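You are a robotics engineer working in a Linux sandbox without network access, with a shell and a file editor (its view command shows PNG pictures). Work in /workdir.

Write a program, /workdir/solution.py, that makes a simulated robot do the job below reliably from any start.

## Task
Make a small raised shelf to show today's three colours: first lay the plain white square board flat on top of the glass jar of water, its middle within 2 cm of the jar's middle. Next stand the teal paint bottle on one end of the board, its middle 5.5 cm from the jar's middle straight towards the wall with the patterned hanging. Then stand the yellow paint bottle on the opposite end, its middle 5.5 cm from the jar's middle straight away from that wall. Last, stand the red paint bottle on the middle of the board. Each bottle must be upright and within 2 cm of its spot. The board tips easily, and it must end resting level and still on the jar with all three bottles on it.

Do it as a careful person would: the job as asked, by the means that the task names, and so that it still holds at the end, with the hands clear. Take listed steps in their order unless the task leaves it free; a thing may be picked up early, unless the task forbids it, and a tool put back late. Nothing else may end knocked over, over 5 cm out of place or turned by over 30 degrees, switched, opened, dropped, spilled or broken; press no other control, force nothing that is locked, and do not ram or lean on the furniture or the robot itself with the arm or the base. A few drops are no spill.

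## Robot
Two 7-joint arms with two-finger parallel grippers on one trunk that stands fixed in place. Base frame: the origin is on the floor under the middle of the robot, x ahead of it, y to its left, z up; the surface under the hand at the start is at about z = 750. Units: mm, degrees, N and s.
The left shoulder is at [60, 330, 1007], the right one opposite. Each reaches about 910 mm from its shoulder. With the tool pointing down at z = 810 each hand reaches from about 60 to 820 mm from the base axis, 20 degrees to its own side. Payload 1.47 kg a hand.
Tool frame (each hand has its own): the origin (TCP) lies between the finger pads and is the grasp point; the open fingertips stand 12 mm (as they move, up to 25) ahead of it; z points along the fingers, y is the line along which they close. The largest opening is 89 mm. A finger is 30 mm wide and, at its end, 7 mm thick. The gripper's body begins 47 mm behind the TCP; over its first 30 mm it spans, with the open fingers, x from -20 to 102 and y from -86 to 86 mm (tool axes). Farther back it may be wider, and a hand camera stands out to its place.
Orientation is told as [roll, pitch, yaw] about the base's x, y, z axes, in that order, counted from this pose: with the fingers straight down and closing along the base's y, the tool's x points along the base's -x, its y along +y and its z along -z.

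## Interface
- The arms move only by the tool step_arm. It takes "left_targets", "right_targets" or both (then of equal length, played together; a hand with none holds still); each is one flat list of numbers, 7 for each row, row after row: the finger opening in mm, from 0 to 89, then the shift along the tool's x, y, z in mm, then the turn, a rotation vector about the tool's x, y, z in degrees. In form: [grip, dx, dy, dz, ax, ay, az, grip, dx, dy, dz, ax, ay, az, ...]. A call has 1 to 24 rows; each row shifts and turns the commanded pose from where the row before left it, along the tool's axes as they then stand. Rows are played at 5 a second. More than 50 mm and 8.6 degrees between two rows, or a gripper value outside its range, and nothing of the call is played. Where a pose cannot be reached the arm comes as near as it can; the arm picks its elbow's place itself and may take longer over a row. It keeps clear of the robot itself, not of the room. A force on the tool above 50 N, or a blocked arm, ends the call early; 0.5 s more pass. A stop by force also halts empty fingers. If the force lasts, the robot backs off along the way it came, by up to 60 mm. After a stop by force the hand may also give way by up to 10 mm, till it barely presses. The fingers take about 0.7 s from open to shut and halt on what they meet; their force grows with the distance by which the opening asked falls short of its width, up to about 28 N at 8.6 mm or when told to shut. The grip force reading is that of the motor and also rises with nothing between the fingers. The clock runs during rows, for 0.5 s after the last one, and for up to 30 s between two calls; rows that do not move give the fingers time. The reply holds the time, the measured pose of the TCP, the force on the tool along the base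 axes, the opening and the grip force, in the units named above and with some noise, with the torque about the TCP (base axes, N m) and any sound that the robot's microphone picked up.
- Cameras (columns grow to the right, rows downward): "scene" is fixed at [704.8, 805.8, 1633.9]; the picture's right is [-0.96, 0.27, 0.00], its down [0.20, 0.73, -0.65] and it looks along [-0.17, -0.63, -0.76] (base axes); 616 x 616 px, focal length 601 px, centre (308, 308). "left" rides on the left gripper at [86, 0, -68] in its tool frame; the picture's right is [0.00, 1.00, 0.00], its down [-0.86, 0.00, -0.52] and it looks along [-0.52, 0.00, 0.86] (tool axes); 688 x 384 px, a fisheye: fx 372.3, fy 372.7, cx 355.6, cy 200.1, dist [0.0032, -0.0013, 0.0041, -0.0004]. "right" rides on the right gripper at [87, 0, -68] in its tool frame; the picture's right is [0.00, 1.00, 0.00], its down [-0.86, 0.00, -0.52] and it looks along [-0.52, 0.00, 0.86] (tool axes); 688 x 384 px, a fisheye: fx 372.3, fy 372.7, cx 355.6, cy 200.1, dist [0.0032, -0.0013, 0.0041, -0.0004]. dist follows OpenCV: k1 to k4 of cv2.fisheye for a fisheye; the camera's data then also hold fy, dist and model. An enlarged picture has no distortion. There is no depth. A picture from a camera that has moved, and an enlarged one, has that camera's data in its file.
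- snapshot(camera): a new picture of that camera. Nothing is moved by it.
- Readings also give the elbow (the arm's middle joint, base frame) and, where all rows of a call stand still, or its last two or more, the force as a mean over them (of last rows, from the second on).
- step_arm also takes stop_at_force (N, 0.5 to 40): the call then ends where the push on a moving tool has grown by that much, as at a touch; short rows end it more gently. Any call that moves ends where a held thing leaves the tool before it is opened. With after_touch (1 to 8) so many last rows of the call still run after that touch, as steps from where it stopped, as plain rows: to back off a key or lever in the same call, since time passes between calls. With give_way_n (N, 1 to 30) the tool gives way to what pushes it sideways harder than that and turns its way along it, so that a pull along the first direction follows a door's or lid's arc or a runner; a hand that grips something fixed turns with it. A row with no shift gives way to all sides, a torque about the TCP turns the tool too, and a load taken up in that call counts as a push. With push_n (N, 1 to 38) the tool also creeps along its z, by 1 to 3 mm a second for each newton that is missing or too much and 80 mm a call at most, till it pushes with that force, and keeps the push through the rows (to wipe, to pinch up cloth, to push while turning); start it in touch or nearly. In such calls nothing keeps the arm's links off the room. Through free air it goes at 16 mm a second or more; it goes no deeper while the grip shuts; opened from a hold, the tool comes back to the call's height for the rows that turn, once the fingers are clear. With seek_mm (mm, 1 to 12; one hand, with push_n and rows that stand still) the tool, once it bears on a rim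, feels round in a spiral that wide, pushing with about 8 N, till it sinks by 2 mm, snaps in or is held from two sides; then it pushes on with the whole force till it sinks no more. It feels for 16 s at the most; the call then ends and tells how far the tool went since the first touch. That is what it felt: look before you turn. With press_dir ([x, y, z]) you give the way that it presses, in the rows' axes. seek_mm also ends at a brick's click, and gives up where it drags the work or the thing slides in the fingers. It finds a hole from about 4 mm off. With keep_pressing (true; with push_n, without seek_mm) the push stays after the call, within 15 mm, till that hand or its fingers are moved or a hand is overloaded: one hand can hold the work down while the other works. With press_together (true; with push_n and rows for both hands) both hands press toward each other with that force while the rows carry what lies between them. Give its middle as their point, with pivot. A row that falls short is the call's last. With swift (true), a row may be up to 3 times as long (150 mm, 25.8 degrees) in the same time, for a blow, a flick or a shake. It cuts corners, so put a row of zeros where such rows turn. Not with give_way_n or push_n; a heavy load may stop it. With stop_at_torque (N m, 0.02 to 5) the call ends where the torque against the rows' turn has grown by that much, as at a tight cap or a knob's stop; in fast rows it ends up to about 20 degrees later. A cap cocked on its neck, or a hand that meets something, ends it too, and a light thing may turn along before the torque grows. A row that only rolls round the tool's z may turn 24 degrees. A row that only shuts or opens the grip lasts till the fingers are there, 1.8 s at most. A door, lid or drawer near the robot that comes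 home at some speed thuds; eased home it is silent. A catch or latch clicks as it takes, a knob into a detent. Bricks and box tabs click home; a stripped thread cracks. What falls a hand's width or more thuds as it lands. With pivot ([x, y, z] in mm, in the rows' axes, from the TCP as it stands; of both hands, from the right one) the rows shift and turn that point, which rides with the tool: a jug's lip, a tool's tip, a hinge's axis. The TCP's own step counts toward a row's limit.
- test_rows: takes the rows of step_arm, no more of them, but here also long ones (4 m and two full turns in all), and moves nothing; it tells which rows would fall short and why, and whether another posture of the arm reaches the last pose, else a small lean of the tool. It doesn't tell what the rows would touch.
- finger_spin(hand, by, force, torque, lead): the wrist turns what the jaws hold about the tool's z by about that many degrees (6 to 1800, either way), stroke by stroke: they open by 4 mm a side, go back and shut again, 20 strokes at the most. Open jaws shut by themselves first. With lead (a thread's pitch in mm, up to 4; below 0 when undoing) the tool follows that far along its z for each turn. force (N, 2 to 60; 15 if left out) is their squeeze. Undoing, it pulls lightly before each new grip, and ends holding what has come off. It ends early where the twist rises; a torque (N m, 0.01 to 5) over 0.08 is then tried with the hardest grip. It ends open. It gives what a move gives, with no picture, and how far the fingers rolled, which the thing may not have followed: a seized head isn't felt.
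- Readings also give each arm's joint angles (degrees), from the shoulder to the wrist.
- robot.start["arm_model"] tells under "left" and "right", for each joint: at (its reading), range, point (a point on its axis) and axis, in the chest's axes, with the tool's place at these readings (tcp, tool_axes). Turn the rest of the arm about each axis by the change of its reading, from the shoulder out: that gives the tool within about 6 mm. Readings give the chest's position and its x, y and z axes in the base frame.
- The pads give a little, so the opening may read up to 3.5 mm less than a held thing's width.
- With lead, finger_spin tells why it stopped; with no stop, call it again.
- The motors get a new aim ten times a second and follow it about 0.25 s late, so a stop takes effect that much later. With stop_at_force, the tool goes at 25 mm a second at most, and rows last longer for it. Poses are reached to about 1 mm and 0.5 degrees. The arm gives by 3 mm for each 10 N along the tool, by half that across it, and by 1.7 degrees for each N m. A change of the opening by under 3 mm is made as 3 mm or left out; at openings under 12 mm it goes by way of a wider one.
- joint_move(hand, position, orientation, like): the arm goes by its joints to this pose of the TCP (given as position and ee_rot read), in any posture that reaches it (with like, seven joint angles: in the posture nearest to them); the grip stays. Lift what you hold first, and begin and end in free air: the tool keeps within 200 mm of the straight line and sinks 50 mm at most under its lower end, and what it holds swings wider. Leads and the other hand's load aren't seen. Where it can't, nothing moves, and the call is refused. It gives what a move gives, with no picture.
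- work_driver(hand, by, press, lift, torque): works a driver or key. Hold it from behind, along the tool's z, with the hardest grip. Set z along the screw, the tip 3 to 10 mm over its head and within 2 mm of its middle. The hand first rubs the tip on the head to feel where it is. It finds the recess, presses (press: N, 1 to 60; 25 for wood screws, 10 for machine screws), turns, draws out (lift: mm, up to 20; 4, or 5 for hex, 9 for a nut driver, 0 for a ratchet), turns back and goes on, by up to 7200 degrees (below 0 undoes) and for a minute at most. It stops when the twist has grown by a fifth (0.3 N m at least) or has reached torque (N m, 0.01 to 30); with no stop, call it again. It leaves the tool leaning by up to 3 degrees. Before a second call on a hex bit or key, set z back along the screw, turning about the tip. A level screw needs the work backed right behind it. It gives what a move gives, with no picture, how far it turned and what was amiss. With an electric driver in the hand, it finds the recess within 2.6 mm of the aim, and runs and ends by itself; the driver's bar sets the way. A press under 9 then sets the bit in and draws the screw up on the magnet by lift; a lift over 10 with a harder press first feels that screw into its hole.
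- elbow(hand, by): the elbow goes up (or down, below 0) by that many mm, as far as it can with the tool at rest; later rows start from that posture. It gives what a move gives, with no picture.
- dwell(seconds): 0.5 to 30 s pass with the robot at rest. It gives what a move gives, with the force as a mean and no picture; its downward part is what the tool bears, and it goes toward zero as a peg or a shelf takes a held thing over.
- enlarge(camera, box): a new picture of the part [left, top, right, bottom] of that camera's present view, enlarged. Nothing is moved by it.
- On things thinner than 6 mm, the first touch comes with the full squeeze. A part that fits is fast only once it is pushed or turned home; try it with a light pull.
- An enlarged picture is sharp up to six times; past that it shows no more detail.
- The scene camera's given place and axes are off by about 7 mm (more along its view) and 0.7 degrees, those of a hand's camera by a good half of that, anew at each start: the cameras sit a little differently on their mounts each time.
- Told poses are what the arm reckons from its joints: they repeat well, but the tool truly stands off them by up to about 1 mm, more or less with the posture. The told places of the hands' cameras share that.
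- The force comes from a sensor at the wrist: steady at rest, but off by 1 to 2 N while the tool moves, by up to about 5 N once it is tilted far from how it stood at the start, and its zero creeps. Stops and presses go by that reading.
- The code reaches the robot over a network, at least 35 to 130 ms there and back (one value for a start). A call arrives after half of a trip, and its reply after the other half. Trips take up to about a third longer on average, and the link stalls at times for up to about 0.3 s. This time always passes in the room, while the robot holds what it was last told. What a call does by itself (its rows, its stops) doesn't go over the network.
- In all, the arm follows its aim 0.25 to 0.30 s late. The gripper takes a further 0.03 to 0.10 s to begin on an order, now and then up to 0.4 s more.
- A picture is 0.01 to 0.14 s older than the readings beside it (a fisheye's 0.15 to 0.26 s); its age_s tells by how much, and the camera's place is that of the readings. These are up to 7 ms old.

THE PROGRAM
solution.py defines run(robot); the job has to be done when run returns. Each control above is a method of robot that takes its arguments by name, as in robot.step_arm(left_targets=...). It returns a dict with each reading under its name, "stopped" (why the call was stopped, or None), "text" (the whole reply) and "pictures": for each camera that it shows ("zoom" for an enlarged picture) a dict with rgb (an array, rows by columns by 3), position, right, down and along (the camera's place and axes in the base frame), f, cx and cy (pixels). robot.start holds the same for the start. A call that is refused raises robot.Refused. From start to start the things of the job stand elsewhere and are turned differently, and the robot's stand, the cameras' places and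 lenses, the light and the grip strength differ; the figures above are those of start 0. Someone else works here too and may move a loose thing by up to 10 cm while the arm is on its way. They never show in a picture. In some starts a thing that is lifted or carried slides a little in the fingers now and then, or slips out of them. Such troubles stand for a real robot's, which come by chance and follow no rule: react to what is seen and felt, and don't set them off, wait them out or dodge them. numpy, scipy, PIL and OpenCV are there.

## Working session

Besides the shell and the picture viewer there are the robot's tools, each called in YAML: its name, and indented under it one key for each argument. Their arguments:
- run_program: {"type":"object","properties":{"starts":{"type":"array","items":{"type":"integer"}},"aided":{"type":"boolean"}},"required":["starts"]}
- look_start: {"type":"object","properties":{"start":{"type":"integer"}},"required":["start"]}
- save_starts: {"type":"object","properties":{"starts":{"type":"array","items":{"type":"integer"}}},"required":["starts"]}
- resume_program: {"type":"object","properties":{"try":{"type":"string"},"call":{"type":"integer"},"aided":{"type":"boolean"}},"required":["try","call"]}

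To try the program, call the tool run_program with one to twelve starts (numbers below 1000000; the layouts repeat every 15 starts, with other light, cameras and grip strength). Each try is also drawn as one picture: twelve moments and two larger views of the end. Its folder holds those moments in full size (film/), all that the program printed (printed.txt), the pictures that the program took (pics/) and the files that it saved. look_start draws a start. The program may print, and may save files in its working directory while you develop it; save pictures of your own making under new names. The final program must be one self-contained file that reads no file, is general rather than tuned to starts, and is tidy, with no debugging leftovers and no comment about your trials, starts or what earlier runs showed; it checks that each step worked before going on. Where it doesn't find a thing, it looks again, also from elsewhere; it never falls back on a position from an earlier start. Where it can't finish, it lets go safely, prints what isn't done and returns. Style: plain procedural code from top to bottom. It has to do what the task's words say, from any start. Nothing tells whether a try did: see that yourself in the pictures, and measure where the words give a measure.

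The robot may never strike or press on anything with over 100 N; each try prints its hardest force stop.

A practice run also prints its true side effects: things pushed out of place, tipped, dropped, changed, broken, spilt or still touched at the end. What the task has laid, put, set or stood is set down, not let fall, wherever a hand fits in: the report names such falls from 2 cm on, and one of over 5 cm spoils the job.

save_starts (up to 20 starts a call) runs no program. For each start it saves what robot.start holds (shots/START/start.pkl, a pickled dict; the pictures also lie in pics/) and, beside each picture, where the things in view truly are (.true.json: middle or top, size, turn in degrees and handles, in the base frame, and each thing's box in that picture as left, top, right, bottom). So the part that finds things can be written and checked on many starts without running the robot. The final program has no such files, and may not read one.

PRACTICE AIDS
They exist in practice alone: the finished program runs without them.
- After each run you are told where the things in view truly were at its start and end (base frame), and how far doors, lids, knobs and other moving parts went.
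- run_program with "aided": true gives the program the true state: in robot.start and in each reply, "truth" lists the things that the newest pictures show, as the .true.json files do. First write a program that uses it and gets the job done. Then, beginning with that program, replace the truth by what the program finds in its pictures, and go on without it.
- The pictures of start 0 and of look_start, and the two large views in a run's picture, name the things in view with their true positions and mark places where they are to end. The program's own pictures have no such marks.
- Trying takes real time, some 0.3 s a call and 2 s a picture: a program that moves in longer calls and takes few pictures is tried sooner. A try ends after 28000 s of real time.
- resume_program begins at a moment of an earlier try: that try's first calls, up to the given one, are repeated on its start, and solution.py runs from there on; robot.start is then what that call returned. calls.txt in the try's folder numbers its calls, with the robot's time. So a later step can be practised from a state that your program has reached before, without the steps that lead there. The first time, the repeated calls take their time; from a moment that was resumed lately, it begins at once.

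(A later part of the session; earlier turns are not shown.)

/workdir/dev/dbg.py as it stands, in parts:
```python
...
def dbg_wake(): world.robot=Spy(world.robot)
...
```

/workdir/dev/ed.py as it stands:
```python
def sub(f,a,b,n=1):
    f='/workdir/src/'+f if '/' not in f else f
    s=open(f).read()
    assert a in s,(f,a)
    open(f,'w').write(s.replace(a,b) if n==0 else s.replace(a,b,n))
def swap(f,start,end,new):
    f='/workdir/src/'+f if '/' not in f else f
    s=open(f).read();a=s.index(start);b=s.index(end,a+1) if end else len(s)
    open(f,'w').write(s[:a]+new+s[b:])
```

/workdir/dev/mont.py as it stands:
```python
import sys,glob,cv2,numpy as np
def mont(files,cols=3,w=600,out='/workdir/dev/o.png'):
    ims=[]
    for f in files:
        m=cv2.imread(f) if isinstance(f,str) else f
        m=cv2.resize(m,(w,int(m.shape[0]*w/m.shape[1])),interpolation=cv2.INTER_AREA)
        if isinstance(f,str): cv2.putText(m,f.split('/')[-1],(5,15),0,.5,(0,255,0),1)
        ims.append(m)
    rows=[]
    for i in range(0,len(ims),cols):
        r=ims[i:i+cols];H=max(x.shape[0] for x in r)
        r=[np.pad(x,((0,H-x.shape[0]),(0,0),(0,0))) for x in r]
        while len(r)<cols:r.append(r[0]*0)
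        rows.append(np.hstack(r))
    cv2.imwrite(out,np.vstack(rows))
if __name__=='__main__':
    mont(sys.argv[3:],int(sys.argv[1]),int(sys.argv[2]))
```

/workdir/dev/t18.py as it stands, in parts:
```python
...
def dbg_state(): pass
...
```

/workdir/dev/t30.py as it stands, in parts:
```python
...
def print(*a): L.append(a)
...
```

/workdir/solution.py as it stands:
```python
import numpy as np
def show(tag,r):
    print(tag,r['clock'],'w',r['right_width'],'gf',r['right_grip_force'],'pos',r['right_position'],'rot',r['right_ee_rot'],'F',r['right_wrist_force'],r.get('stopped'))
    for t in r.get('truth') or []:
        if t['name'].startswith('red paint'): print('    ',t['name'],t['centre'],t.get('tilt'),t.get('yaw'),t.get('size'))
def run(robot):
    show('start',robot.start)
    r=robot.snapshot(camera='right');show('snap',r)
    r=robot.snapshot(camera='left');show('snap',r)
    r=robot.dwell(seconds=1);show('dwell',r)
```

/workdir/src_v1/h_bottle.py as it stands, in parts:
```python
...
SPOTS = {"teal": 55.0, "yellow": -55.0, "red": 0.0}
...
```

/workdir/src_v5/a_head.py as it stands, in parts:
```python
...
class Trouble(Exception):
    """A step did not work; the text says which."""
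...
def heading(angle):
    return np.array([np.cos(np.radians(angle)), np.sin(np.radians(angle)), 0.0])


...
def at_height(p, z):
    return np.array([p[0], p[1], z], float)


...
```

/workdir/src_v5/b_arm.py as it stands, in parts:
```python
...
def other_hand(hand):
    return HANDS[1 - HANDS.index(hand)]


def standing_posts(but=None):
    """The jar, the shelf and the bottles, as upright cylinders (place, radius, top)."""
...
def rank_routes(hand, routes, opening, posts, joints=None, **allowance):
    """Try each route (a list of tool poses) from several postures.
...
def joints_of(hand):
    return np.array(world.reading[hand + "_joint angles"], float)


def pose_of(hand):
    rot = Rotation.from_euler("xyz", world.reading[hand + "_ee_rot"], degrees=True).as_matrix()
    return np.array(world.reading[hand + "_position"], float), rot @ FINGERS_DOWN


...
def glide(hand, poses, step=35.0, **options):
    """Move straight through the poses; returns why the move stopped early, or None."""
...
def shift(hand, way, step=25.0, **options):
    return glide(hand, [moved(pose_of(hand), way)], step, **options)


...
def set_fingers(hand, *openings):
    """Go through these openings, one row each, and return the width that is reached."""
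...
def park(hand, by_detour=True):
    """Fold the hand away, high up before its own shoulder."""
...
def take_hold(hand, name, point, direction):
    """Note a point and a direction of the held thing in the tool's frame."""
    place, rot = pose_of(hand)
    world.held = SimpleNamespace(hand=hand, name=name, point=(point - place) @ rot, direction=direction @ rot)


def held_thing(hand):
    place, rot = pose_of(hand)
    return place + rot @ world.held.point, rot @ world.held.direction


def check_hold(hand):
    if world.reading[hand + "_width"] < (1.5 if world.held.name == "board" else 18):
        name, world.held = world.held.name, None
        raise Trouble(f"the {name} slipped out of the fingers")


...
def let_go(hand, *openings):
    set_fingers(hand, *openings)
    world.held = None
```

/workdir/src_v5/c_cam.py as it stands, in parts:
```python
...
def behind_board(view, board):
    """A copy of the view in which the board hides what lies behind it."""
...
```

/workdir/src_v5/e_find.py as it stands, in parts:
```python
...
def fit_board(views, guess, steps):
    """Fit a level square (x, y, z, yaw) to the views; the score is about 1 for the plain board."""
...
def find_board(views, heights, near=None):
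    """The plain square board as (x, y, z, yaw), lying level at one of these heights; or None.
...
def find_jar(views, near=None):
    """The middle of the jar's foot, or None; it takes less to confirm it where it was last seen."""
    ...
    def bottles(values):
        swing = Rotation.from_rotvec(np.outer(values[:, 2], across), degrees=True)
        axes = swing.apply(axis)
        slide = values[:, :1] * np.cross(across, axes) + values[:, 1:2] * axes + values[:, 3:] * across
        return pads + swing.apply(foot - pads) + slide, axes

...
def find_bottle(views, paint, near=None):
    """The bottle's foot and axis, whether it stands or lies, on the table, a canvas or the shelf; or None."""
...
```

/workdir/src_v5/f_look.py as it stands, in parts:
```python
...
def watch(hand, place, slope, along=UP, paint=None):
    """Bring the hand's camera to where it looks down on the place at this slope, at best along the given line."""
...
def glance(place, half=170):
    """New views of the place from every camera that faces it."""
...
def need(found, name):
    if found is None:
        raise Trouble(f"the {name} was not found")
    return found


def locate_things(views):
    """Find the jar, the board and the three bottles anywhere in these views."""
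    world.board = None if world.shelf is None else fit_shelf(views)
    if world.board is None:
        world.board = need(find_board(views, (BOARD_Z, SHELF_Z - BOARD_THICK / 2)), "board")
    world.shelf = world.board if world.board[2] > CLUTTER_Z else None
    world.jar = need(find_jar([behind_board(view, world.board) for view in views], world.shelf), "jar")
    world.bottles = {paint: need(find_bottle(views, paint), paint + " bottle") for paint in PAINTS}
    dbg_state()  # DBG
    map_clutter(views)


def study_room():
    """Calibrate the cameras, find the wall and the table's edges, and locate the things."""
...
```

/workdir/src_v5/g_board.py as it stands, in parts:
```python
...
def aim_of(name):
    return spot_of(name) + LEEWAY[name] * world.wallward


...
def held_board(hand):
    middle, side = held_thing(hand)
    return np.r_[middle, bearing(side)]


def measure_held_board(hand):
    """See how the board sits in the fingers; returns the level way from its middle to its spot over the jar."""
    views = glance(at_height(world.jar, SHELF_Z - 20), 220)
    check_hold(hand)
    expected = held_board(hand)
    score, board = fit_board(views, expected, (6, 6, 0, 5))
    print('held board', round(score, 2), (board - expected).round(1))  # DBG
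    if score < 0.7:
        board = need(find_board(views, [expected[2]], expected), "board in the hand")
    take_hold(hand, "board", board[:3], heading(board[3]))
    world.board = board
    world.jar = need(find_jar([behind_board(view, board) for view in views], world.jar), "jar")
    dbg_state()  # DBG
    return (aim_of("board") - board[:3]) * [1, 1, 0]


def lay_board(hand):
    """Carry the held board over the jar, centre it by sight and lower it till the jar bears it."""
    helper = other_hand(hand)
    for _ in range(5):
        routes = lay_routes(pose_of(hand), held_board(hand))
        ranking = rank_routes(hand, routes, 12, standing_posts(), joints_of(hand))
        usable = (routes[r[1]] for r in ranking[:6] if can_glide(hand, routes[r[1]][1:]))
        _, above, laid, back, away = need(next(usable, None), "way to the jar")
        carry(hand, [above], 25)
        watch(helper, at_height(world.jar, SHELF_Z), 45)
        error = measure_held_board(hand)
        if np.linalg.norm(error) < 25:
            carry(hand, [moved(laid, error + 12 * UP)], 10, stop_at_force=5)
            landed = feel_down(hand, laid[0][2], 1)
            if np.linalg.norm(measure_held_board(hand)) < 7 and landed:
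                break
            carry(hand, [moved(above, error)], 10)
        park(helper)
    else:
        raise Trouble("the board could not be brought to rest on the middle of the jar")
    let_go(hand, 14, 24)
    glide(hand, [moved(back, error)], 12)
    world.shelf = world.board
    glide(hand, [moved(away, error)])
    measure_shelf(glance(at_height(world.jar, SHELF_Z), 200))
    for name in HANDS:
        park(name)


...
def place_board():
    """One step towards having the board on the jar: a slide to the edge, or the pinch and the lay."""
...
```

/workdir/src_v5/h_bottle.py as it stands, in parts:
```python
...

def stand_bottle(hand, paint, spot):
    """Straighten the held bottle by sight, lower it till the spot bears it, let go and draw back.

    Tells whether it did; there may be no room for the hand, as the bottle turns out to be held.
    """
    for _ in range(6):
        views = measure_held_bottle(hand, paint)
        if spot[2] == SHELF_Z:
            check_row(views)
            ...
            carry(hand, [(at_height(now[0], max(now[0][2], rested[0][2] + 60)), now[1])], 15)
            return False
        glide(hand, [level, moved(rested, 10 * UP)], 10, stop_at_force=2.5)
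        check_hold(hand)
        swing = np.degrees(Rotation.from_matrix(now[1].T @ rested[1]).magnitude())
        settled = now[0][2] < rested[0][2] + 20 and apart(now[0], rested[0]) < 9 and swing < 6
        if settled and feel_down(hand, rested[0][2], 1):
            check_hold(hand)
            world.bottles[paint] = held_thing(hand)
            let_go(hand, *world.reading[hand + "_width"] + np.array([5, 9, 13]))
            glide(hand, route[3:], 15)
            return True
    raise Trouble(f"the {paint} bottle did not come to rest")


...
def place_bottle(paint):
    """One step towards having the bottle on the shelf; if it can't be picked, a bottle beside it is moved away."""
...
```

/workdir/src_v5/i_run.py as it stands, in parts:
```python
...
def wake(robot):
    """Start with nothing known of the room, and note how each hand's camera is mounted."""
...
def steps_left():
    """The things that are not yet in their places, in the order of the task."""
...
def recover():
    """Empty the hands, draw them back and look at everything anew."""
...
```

View /workdir/dev/o.png

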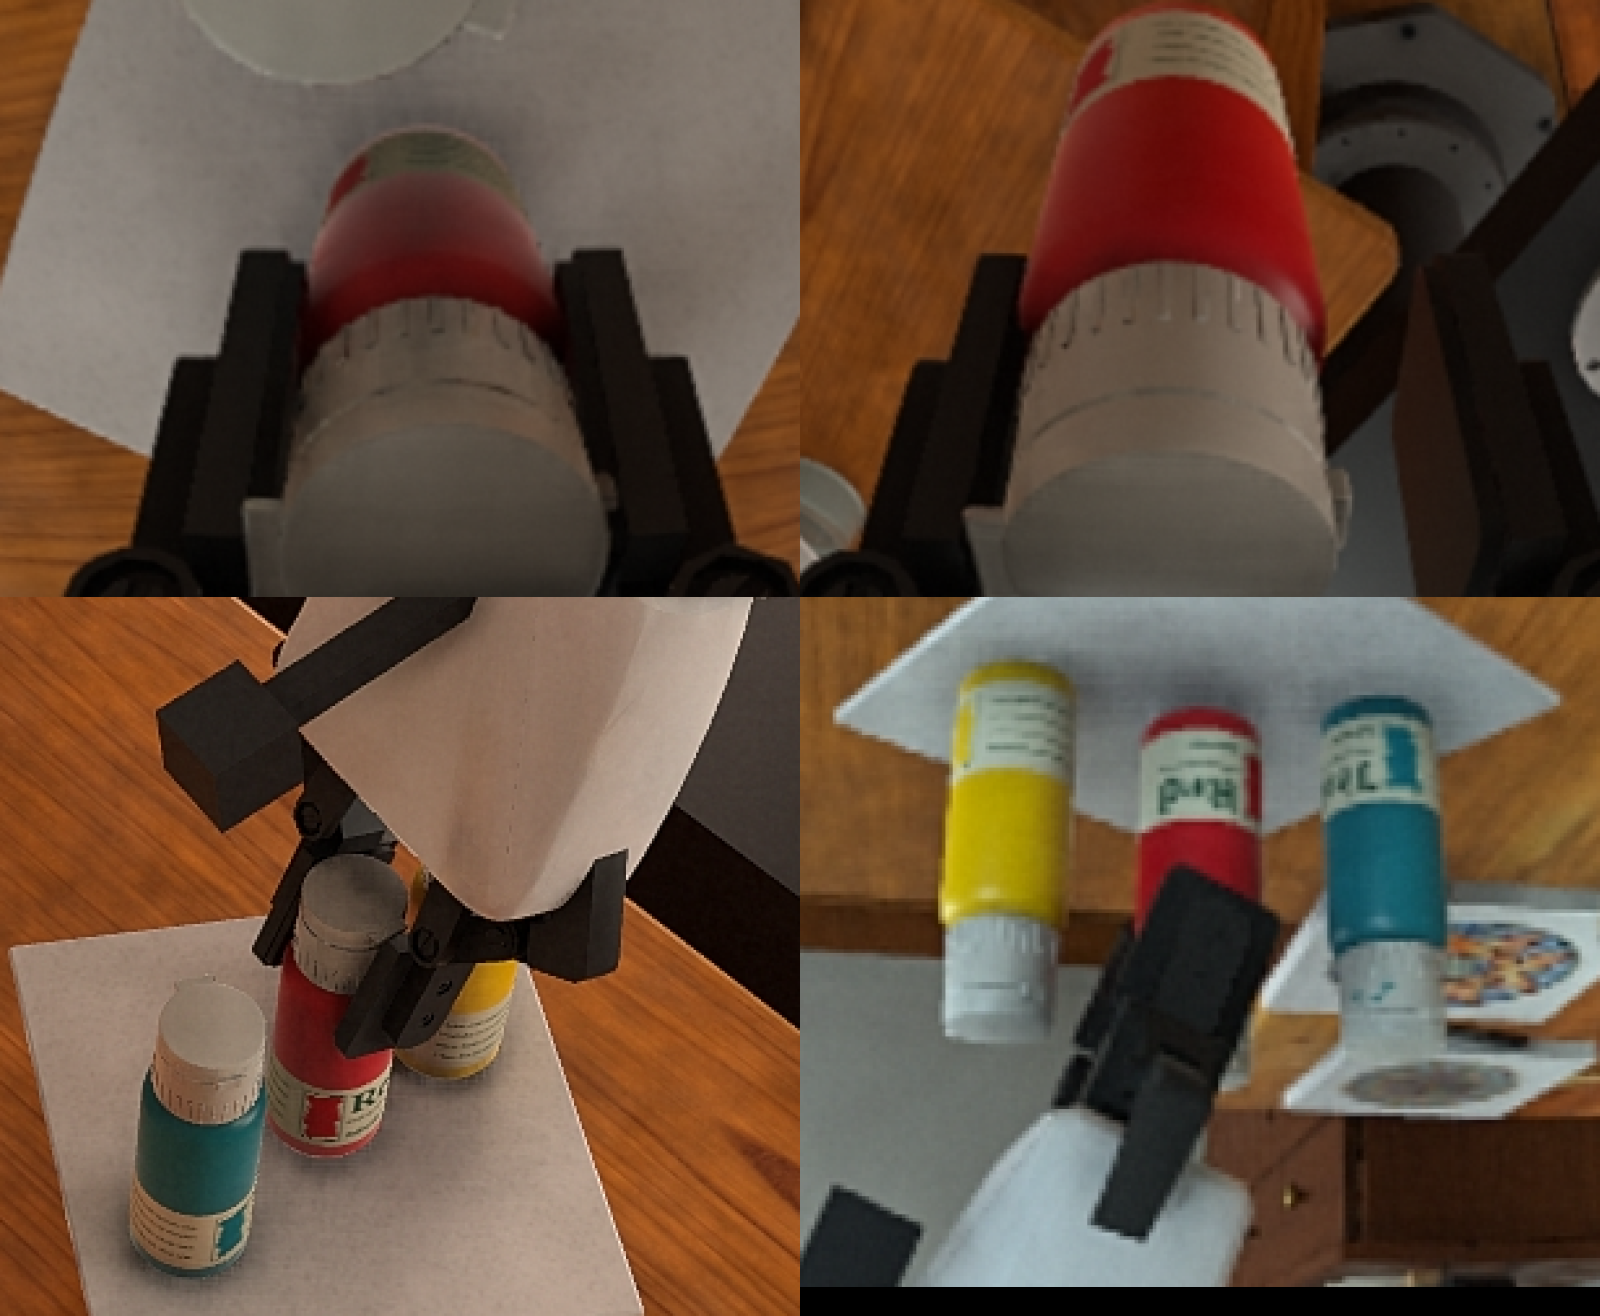

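resume_program:
  try: "023_start31214"
  call: 270
  aided: true

```text
start 31214: the program crashed; ended at 534 s after 1 calls; force stops 0; side effects: paint red is still touched; paint red lid is still touched; picture: runs/024_start31214/film.png
truly, at the start (base frame, mm): practice canvas board middle [367.0, 276.0, 752.0], turned -14.0 degrees; rinse jar middle [414.0, 110.0, 796.0], turned -90.0 degrees; teal paint bottle middle [787.0, -379.0, 793.0], turned -172.0 degrees; yellow paint bottle middle [819.0, -442.0, 793.0], turned -133.0 degrees; red paint bottle middle [715.0, -443.0, 793.0], turned 156.0 degrees; wheel head middle [585.0, 270.0, 789.0], turned to -0.0 degrees (shut 0.0, open 360.0); banding wheel middle [585.0, 270.0, 765.0], turned -90.0 degrees; butterfly painting middle [637.0, -303.0, 758.0], turned -90.0 degrees; long dotting tool middle [689.0, -161.0, 764.0], turned -83.0 degrees; black-tipped pen cap middle [706.0, 298.0, 755.0], turned 84.0 degrees; sponge middle [760.0, 220.0, 766.0]; red paint flip lid middle [715.0, -442.0, 845.0], turned to -0.0 degrees (shut 0.0, open 150.0); red paint bottle cap middle [715.0, -443.0, 832.0], turned 156.0 degrees
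truly, at the end (base frame, mm): practice canvas board middle [409.0, 111.0, 844.0], turned -33.0 degrees; rinse jar middle [414.0, 110.0, 796.0], turned -90.0 degrees; teal paint bottle middle [462.0, 113.0, 889.0], turned -142.0 degrees; yellow paint bottle middle [360.0, 115.0, 889.0], turned -75.0 degrees; red paint bottle middle [411.0, 120.0, 890.0], turned 171.0 degrees; red paint bottle cap middle [412.0, 120.0, 930.0], turned 171.0 degrees; red paint flip lid middle [412.0, 120.0, 943.0], turned to 0.3 degrees (shut 0.0, open 150.0); yellow paint bottle cap middle [360.0, 115.0, 929.0], turned -75.0 degrees; yellow paint flip lid middle [360.0, 115.0, 942.0], turned to -0.0 degrees (shut 0.0, open 150.0); teal paint bottle cap middle [462.0, 113.0, 929.0], turned -142.0 degrees; teal paint flip lid middle [462.0, 113.0, 942.0], turned to -0.0 degrees (shut 0.0, open 150.0); wheel head middle [585.0, 270.0, 789.0], turned to -0.0 degrees (shut 0.0, open 360.0); half-done ring painting middle [380.0, 460.0, 752.0], turned -90.0 degrees; black-tipped pen cap middle [706.0, 298.0, 755.0], turned 84.0 degrees; sponge middle [760.0, 220.0, 766.0]; long dotting tool middle [689.0, -161.0, 764.0], turned -83.0 degrees
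truly, parts that move: wheel head turns from 0 (shut) to 360 (open) degrees: -0 at the start, -0 to -0 on the way, -0 at the end; red paint flip lid turns from 0 (shut) to 150 (open) degrees: -0 at the start, -0 to 0.9 on the way, 0.3 at the end; gesso pump slides from 0 (shut) to 13 (open) mm: -0 at the start, -0 to -0 on the way, -0 at the end; teal paint flip lid turns from 0 (shut) to 150 (open) degrees: -0 at the start, -0 to -0 on the way, -0 at the end; yellow paint flip lid turns from 0 (shut) to 150 (open) degrees: -0 at the start, -0 to -0 on the way, -0 at the end; black paint flip lid turns from 0 (shut) to 150 (open) degrees: -0 at the start, -0 to -0 on the way, -0 at the end
start 534.0 w 41.6 gf 0.1 pos [402.8, 114.9, 923.6] rot [0.1, 19.9, 170.5] F [-0.1, -0.3, -1.0] None
     red paint bottle [411.0, 120.0, 890.0] 1 171.0 [33.0, 33.0, 86.0]
     red paint bottle cap [412.0, 120.0, 930.0] 1 171.0 [28.0, 28.0, 19.0]
     red paint flip lid [412.0, 120.0, 943.0] None None None
Traceback (most recent call last):
  File "solution.py", line 8, in run
    r=robot.snapshot(camera='right');show('snap',r)
                                     ~~~~^^^^^^^^^^
  File "solution.py", line 3, in show
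    print(tag,r['clock'],'w',r['right_width'],'gf',r['right_grip_force'],'pos',r['right_position'],'rot',r['right_ee_rot'],'F',r['right_wrist_force'],r.get('stopped'))
              ~^^^^^^^^^
KeyError: 'clock'
```

```bash
cd /workdir && cat > dev/exp_head.py <<'E'
import numpy as np
from scipy.spatial.transform import Rotation as Ro
np.set_printoptions(precision=1,suppress=True)
S={}
def R_(r): return Ro.from_euler('xyz',r['right_ee_rot'],degrees=True).as_matrix()@np.diag([-1.,1,-1])
def show(tag,r):
    S['r']=r;T={t['name']:t for t in r.get('truth') or []};s=''
    if 'red paint bottle' in T:
        t=T['red paint bottle'];s=f"red {t['centre']} tilt {t['tilt']} yaw {t['yaw']} intool {(np.array(t['centre'])-r['right_position'])@R_(r)}"
    print(tag,'w',r['right_width'],'pos',r['right_position'],'F',r['right_wrist_force'],'T',r['right_wrist_torque'],s,r.get('stopped') or '')
def go(robot,tag,w,tool=(0,0,0),base=(0,0,0),rot=(0,0,0),n=1,**k):
    d=(np.array(tool)+np.array(base)@R_(S['r']))/n
    rows=[float(v) for _ in range(n) for v in [w,*d,*np.array(rot)/n]]+[float(w),0,0,0,0,0,0]*3
    show(tag,robot.step_arm(right_targets=rows,**k))
E
cat dev/exp_head.py > solution.py; cat >> solution.py <<'E'
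def run(robot):
    show('start',robot.start)
    go(robot,'still',0)
    go(robot,'open34',34)
    go(robot,'open42',42)
    go(robot,'down1',42,base=(0,0,-1.5))
    go(robot,'down2',42,base=(0,0,-1.5))
    go(robot,'open50',50)
    go(robot,'down3',50,base=(0,0,-1.5))
    go(robot,'open58',58)
    go(robot,'back',58,tool=(0,0,-6))
    go(robot,'back',58,tool=(0,0,-10))
E
```

```text
(no output)
```

resume_program:
  try: "023_start31214"
  call: 269
  aided: true

```text
start 31214: the program ran to its end; ended at 548 s after 10 calls; force stops 0; side effects: none; picture: runs/025_start31214/film.png
truly, at the start (base frame, mm): practice canvas board middle [367.0, 276.0, 752.0], turned -14.0 degrees; rinse jar middle [414.0, 110.0, 796.0], turned -90.0 degrees; teal paint bottle middle [787.0, -379.0, 793.0], turned -172.0 degrees; yellow paint bottle middle [819.0, -442.0, 793.0], turned -133.0 degrees; red paint bottle middle [715.0, -443.0, 793.0], turned 156.0 degrees; wheel head middle [585.0, 270.0, 789.0], turned to -0.0 degrees (shut 0.0, open 360.0); banding wheel middle [585.0, 270.0, 765.0], turned -90.0 degrees; butterfly painting middle [637.0, -303.0, 758.0], turned -90.0 degrees; long dotting tool middle [689.0, -161.0, 764.0], turned -83.0 degrees; black-tipped pen cap middle [706.0, 298.0, 755.0], turned 84.0 degrees; sponge middle [760.0, 220.0, 766.0]; red paint flip lid middle [715.0, -442.0, 845.0], turned to -0.0 degrees (shut 0.0, open 150.0); red paint bottle cap middle [715.0, -443.0, 832.0], turned 156.0 degrees
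truly, at the end (base frame, mm): practice canvas board middle [409.0, 111.0, 844.0], turned -33.0 degrees; rinse jar middle [414.0, 110.0, 796.0], turned -90.0 degrees; teal paint bottle middle [462.0, 113.0, 889.0], turned -142.0 degrees; yellow paint bottle middle [360.0, 115.0, 889.0], turned -75.0 degrees; red paint bottle middle [411.0, 121.0, 889.0], turned 171.0 degrees; red paint bottle cap middle [411.0, 121.0, 929.0], turned 171.0 degrees; red paint flip lid middle [411.0, 121.0, 942.0], turned to -0.0 degrees (shut 0.0, open 150.0); yellow paint bottle cap middle [360.0, 115.0, 929.0], turned -75.0 degrees; yellow paint flip lid middle [360.0, 115.0, 942.0], turned to -0.0 degrees (shut 0.0, open 150.0); teal paint flip lid middle [462.0, 113.0, 942.0], turned to -0.0 degrees (shut 0.0, open 150.0); teal paint bottle cap middle [462.0, 113.0, 929.0], turned -142.0 degrees; wheel head middle [585.0, 270.0, 789.0], turned to -0.0 degrees (shut 0.0, open 360.0); half-done ring painting middle [380.0, 460.0, 752.0], turned -90.0 degrees; black-tipped pen cap middle [706.0, 298.0, 755.0], turned 84.0 degrees; sponge middle [760.0, 220.0, 766.0]; long dotting tool middle [689.0, -161.0, 764.0], turned -83.0 degrees
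truly, parts that move: wheel head turns from 0 (shut) to 360 (open) degrees: -0 at the start, -0 to -0 on the way, -0 at the end; red paint flip lid turns from 0 (shut) to 150 (open) degrees: -0 at the start, -0 to 0.9 on the way, -0 at the end; gesso pump slides from 0 (shut) to 13 (open) mm: -0 at the start, -0 to -0 on the way, -0 at the end; teal paint flip lid turns from 0 (shut) to 150 (open) degrees: -0 at the start, -0 to -0 on the way, -0 at the end; yellow paint flip lid turns from 0 (shut) to 150 (open) degrees: -0 at the start, -0 to -0 on the way, -0 at the end; black paint flip lid turns from 0 (shut) to 150 (open) degrees: -0 at the start, -0 to -0 on the way, -0 at the end
start w 28.4 pos [402.9, 115.1, 924.4] F [-0.2, -0.5, 0.0] T [0.02, -0.03, 0.02] red [410.0, 114.0, 889.0] tilt 1 yaw 171.0 intool [-5.3 -0.1 35.7] stopped in row 6 (right hand): the force on the tool changed by as much as was asked; the commanded pose now lies on the row's line, as far along as the tool got
still w 28.4 pos [402.9, 115.1, 924.4] F [-0.1, -0.5, -0.2] T [0.03, -0.04, 0.02] red [410.0, 114.0, 889.0] tilt 1 yaw 171.0 intool [-5.3 -0.1 35.7] 
open34 w 33.7 pos [402.9, 115.1, 924.2] F [-0.1, -0.4, -0.9] T [0.03, -0.03, 0.03] red [411.0, 117.0, 890.0] tilt 1 yaw 171.0 intool [-4.4 -3.2 34.8] 
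open42 w 41.6 pos [402.9, 115.1, 924.0] F [-0.1, -0.4, -0.9] T [0.03, -0.03, 0.02] red [411.0, 121.0, 891.0] tilt 1 yaw 171.0 intool [-4.6 -7.2 33.4] 
down1 w 41.6 pos [402.9, 114.9, 922.7] F [0.0, -0.6, -0.7] T [0.07, -0.01, 0.03] red [411.0, 120.0, 889.0] tilt 1 yaw 171.0 intool [-4.8 -6.4 34.1] 
down2 w 41.6 pos [403.0, 115.0, 921.7] F [-0.1, -0.3, 0.0] T [0.07, -0.03, 0.03] red [411.0, 121.0, 889.0] tilt 1 yaw 171.0 intool [-4.6 -7.2 33.1] 
open50 w 49.7 pos [402.9, 115.0, 921.7] F [0.1, -0.5, -0.2] T [0.06, 0.0, 0.03] red [411.0, 121.0, 889.0] tilt 0 yaw 171.0 intool [-4.5 -7.3 33.1] 
down3 w 49.7 pos [402.9, 115.2, 920.0] F [-0.1, -0.5, -0.1] T [0.04, -0.03, 0.03] red [411.0, 121.0, 889.0] tilt 0 yaw 171.0 intool [-3.9 -7.1 31.5] 
open58 w 57.6 pos [402.9, 115.3, 920.0] F [-0.1, -0.6, -0.1] T [0.06, -0.02, 0.04] red [411.0, 121.0, 889.0] tilt 0 yaw 171.0 intool [-3.9 -7.  31.5] 
back w 57.6 pos [400.6, 115.4, 925.3] F [-0.1, -0.7, -0.1] T [0.07, -0.03, 0.03] red [411.0, 121.0, 889.0] tilt 0 yaw 171.0 intool [-3.6 -7.2 37.3] 
back w 57.6 pos [397.7, 116.3, 935.1] F [0.0, -0.3, -0.4] T [0.02, -0.02, 0.01] red [411.0, 121.0, 889.0] tilt 0 yaw 171.0 intool [-4.1 -6.8 47.5]
```

```bash
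cd /workdir && python3 - <<'E'
import cv2,sys
sys.path.insert(0,'dev')
from mont import mont
ims=[]
for n in '099_zoom 100_left 101_right 106_zoom 107_left 108_right 188_zoom 189_left 190_right 195_zoom 196_left 197_right'.split():
    im=cv2.imread(f'runs/023_start31214/pics/{n}.png')
    if 'zoom' in n:
        h=im.shape[0];im=im[int(h*.22):int(h*.22+h*384/688)]
    cv2.putText(im,n,(5,20),0,.7,(0,255,0),2);ims.append(im)
mont(ims,3,520)
E
sed -n 74,104p runs/023_start31214/calls.txt | awk '{printf "%s:%s:%s  ",$1,$2,$4} NR%8==0{print ""}'
```

```text
74:149.1:step_arm  75:152.2:step_arm  76:152.5:test_rows  77:156.4:step_arm  78:158.3:joint_move  79:159.4:dwell  80:159.5:enlarge  81:159.9:snapshot  
82:160.2:snapshot  83:164.1:step_arm  84:166.3:step_arm  85:167.4:dwell  86:167.6:enlarge  87:167.9:snapshot  88:168.2:snapshot  89:171.8:joint_move  
90:171.9:test_rows  91:177.4:step_arm  92:182.4:step_arm  93:185.0:step_arm  94:186.0:step_arm  95:187.4:step_arm  96:191.6:step_arm  97:193.6:joint_move  
98:196.6:joint_move  99:197.7:dwell  100:197.8:snapshot  101:199.9:joint_move  102:201.0:dwell  103:201.1:snapshot  104:203.3:joint_move  
```

View /workdir/dev/o.png

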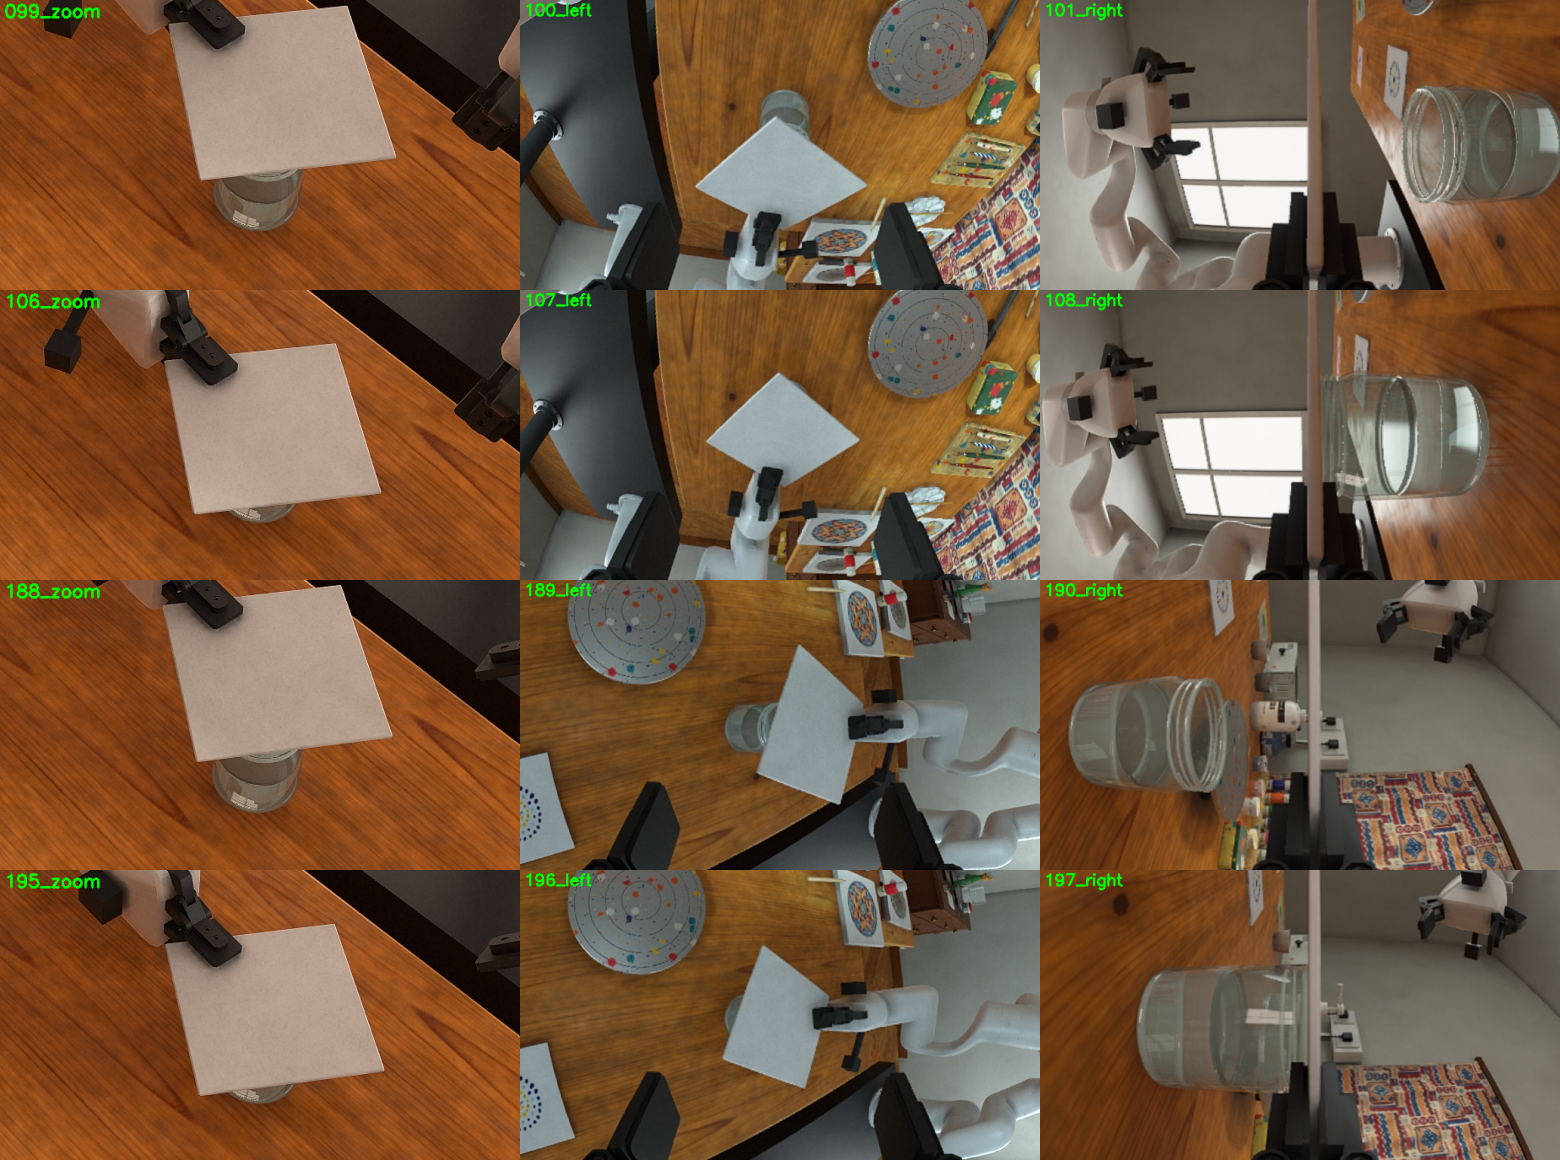

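```bash
cd /workdir && python3 - <<'E'
exec(open('/workdir/dev/ed.py').read())
swap('g_board.py','def measure_held_board(hand):','def lay_board(hand):','''def measure_held_board(hand):
    """See the board in the fingers and the jar under it, if need be from lower down.

    Returns the level way from the board's middle to its spot over the jar.
    """
    middle = at_height(world.jar, SHELF_Z - 20)
    for slope in (None, 25):
        if slope:
            park(other_hand(hand))
            watch(other_hand(hand), middle, slope)
        views = glance(middle, 220)
        check_hold(hand)
        expected = held_board(hand)
        score, board = fit_board(views, expected, (6, 6, 0, 5))
        print('held board', round(score, 2), (board - expected).round(1))  # DBG
        if score < 0.7:
            board = find_board(views, [expected[2]], expected)
        jar = None if board is None else find_jar([behind_board(view, board) for view in views], world.jar)
        if jar is not None:
            take_hold(hand, "board", board[:3], heading(board[3]))
            world.board, world.jar = board, jar
            dbg_state()  # DBG
            return (aim_of("board") - board[:3]) * [1, 1, 0]
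    raise Trouble("the board in the hand and the jar under it can't be seen")


''')
sub('h_bottle.py','''def stand_bottle(hand, paint, spot):''','''def release_bottle(hand, paint, route):
    """Let go of the standing bottle and draw back along the route; tells whether the bottle stayed behind.

    The tab of its lid can hang on a pad's upper edge, so the fingers sink a little and open as far as there is room.
    """
    width, held = world.reading[hand + "_width"], world.held
    wider = [opening for opening in (47, 52, 58)
             if rank_routes(hand, [route], opening + 2, standing_posts(), joints_of(hand), touching=True)]
    world.bottles[paint] = held_thing(hand)
    let_go(hand, width + 6)
    shift(hand, -3 * UP)
    set_fingers(hand, width + 9, width + 13, *wider)
    print('release', width, wider, world.reading[hand + "_wrist_force"])  # DBG
    glide(hand, route[1:], 15)
    if set_fingers(hand, 14, 14, 14) < 20:
        return True
    print('came along', world.reading[hand + "_width"])  # DBG
    del world.bottles[paint]
    world.held = held
    set_fingers(hand, 0)
    return False


def stand_bottle(hand, paint, spot):''')
sub('h_bottle.py','''            world.bottles[paint] = held_thing(hand)
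            let_go(hand, *world.reading[hand + "_width"] + np.array([5, 9, 13]))
            glide(hand, route[3:], 15)
            return True
''','''            return release_bottle(hand, paint, route[2:])
''')
sub('f_look.py','''    world.bottles = {paint: need(find_bottle(views, paint), paint + " bottle") for paint in PAINTS}
''','''    found = {paint: find_bottle(views, paint) for paint in PAINTS}
    world.bottles = {paint: bottle for paint, bottle in found.items() if bottle is not None}
    for paint, bottle in found.items():
        need(bottle, paint + " bottle")
''')
swap('i_run.py','def run(robot):',None,'''def run(robot):
    wake(robot)
    dbg_wake()  # DBG
    steps, troubles = list(SPOTS), []
    try:
        study_room()
        for done in range(25):
            steps = steps_left()
            if not steps:
                print("The shelf stands.")
                return
            print('==', steps[0], world.reading["clock"])  # DBG
            if done == 24 or len(troubles) == 8:
                raise Trouble("too many steps went wrong")
            if steps[0] == "board" and world.shelf is not None:
                raise Trouble("the board lies off the middle of the jar")
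            try:
                if steps[0] == "board":
                    place_board()
                else:
                    place_bottle(steps[0])
            except (Trouble, robot.Refused) as trouble:
                print(f"Trying again: {trouble}.")
                world.variety = min(troubles.count(str(trouble)), 2)
                troubles.append(str(trouble))
                recover()
    except (Trouble, robot.Refused) as trouble:
        print(f"Giving up: {trouble}.")
    print("Not done: " + ", ".join(name for name in SPOTS if name in steps + steps_left()) + ".")
''')
E
cat dev/exp_head.py > solution.py; cat >> solution.py <<'E'
def run(robot):
    show('start',robot.start);w=robot.start['right_width']
    show('a',robot.step_arm(right_targets=[w+6,0,0,0,0,0,0]*2))
    d=np.array([0,0,-3.])@R_(S['r'])
    show('b',robot.step_arm(right_targets=[w+6,*map(float,d),0,0,0,w+6,0,0,0,0,0,0]))
    show('c',robot.step_arm(right_targets=[float(v) for o in (w+9,w+13,w+13) for v in (o,0,0,0,0,0,0)]))
    go(robot,'back',w+13,tool=(0,0,-14))
    go(robot,'back',w+13,tool=(0,0,-41),n=3)
    go(robot,'up',w+13,base=(0,0,70),n=5)
    show('d',robot.step_arm(right_targets=[14,0,0,0,0,0,0]*4))
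E
```

```text
(no output)
```

resume_program:
  try: "023_start31214"
  call: 269
  aided: true

```text
start 31214: the program ran to its end; ended at 543 s after 7 calls; force stops 0; side effects: none; picture: runs/026_start31214/film.png
truly, at the start (base frame, mm): practice canvas board middle [367.0, 276.0, 752.0], turned -14.0 degrees; rinse jar middle [414.0, 110.0, 796.0], turned -90.0 degrees; teal paint bottle middle [787.0, -379.0, 793.0], turned -172.0 degrees; yellow paint bottle middle [819.0, -442.0, 793.0], turned -133.0 degrees; red paint bottle middle [715.0, -443.0, 793.0], turned 156.0 degrees; wheel head middle [585.0, 270.0, 789.0], turned to -0.0 degrees (shut 0.0, open 360.0); banding wheel middle [585.0, 270.0, 765.0], turned -90.0 degrees; butterfly painting middle [637.0, -303.0, 758.0], turned -90.0 degrees; long dotting tool middle [689.0, -161.0, 764.0], turned -83.0 degrees; black-tipped pen cap middle [706.0, 298.0, 755.0], turned 84.0 degrees; sponge middle [760.0, 220.0, 766.0]; red paint flip lid middle [715.0, -442.0, 845.0], turned to -0.0 degrees (shut 0.0, open 150.0); red paint bottle cap middle [715.0, -443.0, 832.0], turned 156.0 degrees
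truly, at the end (base frame, mm): practice canvas board middle [409.0, 111.0, 844.0], turned -33.0 degrees; rinse jar middle [414.0, 110.0, 796.0], turned -90.0 degrees; teal paint bottle middle [462.0, 113.0, 889.0], turned -142.0 degrees; yellow paint bottle middle [360.0, 115.0, 889.0], turned -75.0 degrees; red paint bottle middle [411.0, 118.0, 889.0], turned 171.0 degrees; yellow paint flip lid middle [360.0, 115.0, 942.0], turned to -0.0 degrees (shut 0.0, open 150.0); red paint flip lid middle [411.0, 118.0, 942.0], turned to -0.0 degrees (shut 0.0, open 150.0); yellow paint bottle cap middle [360.0, 115.0, 929.0], turned -75.0 degrees; red paint bottle cap middle [411.0, 118.0, 929.0], turned 171.0 degrees; teal paint flip lid middle [462.0, 113.0, 942.0], turned to -0.0 degrees (shut 0.0, open 150.0); teal paint bottle cap middle [462.0, 113.0, 929.0], turned -142.0 degrees; half-done ring painting middle [380.0, 460.0, 752.0], turned -90.0 degrees; wheel head middle [585.0, 270.0, 789.0], turned to -0.0 degrees (shut 0.0, open 360.0); black-tipped pen cap middle [706.0, 298.0, 755.0], turned 84.0 degrees; black-tipped pen middle [710.0, 353.0, 755.0], turned 85.0 degrees
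truly, parts that move: wheel head turns from 0 (shut) to 360 (open) degrees: -0 at the start, -0 to -0 on the way, -0 at the end; red paint flip lid turns from 0 (shut) to 150 (open) degrees: -0 at the start, -0 to 0.9 on the way, -0 at the end; yellow paint flip lid turns from 0 (shut) to 150 (open) degrees: -0 at the start, -0 to -0 on the way, -0 at the end; teal paint flip lid turns from 0 (shut) to 150 (open) degrees: -0 at the start, -0 to -0 on the way, -0 at the end
start w 28.4 pos [402.9, 115.1, 924.4] F [-0.2, -0.5, 0.0] T [0.02, -0.03, 0.02] red [410.0, 114.0, 889.0] tilt 1 yaw 171.0 intool [-5.3 -0.1 35.7] stopped in row 6 (right hand): the force on the tool changed by as much as was asked; the commanded pose now lies on the row's line, as far along as the tool got
a w 34.7 pos [402.9, 115.1, 924.1] F [0.0, -0.3, -0.9] T [0.02, -0.02, 0.02] red [411.0, 117.0, 890.0] tilt 1 yaw 171.0 intool [-4.4 -3.3 34.7] 
b w 34.7 pos [403.1, 115.6, 921.7] F [0.0, -0.2, 0.2] T [0.05, -0.01, 0.03] red [411.0, 118.0, 889.0] tilt 0 yaw 171.0 intool [-4.2 -3.7 33.3] 
c w 41.6 pos [403.0, 115.4, 921.4] F [0.0, -0.3, -0.1] T [0.02, 0.0, 0.02] red [411.0, 118.0, 889.0] tilt 0 yaw 171.0 intool [-4.  -3.9 33. ] 
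back w 41.6 pos [398.0, 115.9, 934.6] F [-0.1, -0.6, -0.1] T [0.05, -0.02, 0.03] red [411.0, 118.0, 889.0] tilt 0 yaw 171.0 intool [-3.8 -4.2 47.1] 
back w 41.6 pos [384.4, 118.2, 973.1] F [0.0, -0.6, -0.2] T [0.06, -0.02, 0.03] red [411.0, 118.0, 889.0] tilt 0 yaw 171.0 intool [-3.9 -4.2 88. ] 
up w 41.6 pos [384.5, 118.5, 1043.4] F [0.1, -0.4, -0.2] T [0.03, 0.0, 0.02] red [411.0, 118.0, 889.0] tilt 0 yaw 171.0 intool [-27.9  -3.9 154.1] 
d w 13.7 pos [384.5, 118.5, 1043.4] F [0.1, -0.5, -0.2] T [0.05, 0.0, 0.02] red [411.0, 118.0, 889.0] tilt 0 yaw 171.0 intool [-27.9  -3.9 154.1]
```

```bash
cd /workdir && python3 - <<'E'
exec(open('/workdir/dev/ed.py').read())
sub('h_bottle.py','''    shift(hand, -3 * UP)
    set_fingers(hand, width + 9''','''    if pose_of(hand)[0][2] > world.bottles[paint][0][2] + 45:
        shift(hand, -3 * UP)
    set_fingers(hand, width + 9''')
E
cat > dev/along.py <<'E'

# practice only: keep the fingers shut at one release, and lose the jar once under the lowered board
_sf=set_fingers;_rb=release_bottle;_fj=find_jar;_AL={'on':False,'done':False,'jar':0}
def release_bottle(hand,paint,route):
    _AL['on']=paint=='yellow' and not _AL['done']
    try: return _rb(hand,paint,route)
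    finally: _AL['done']|=_AL['on'];_AL['on']=False
def set_fingers(hand,*o):
    return world.reading[hand+'_width'] if _AL['on'] and o[-1]>20 else _sf(hand,*o)
def find_jar(views,near=None):
    if world.held and world.held.name=='board':
        _AL['jar']+=1
        if _AL['jar']==2: print('FORCED jar lost');return None
    return _fj(views,near)
E
./build.sh && cat dev/along.py >> solution.py
```

```text
1942 solution.py
```

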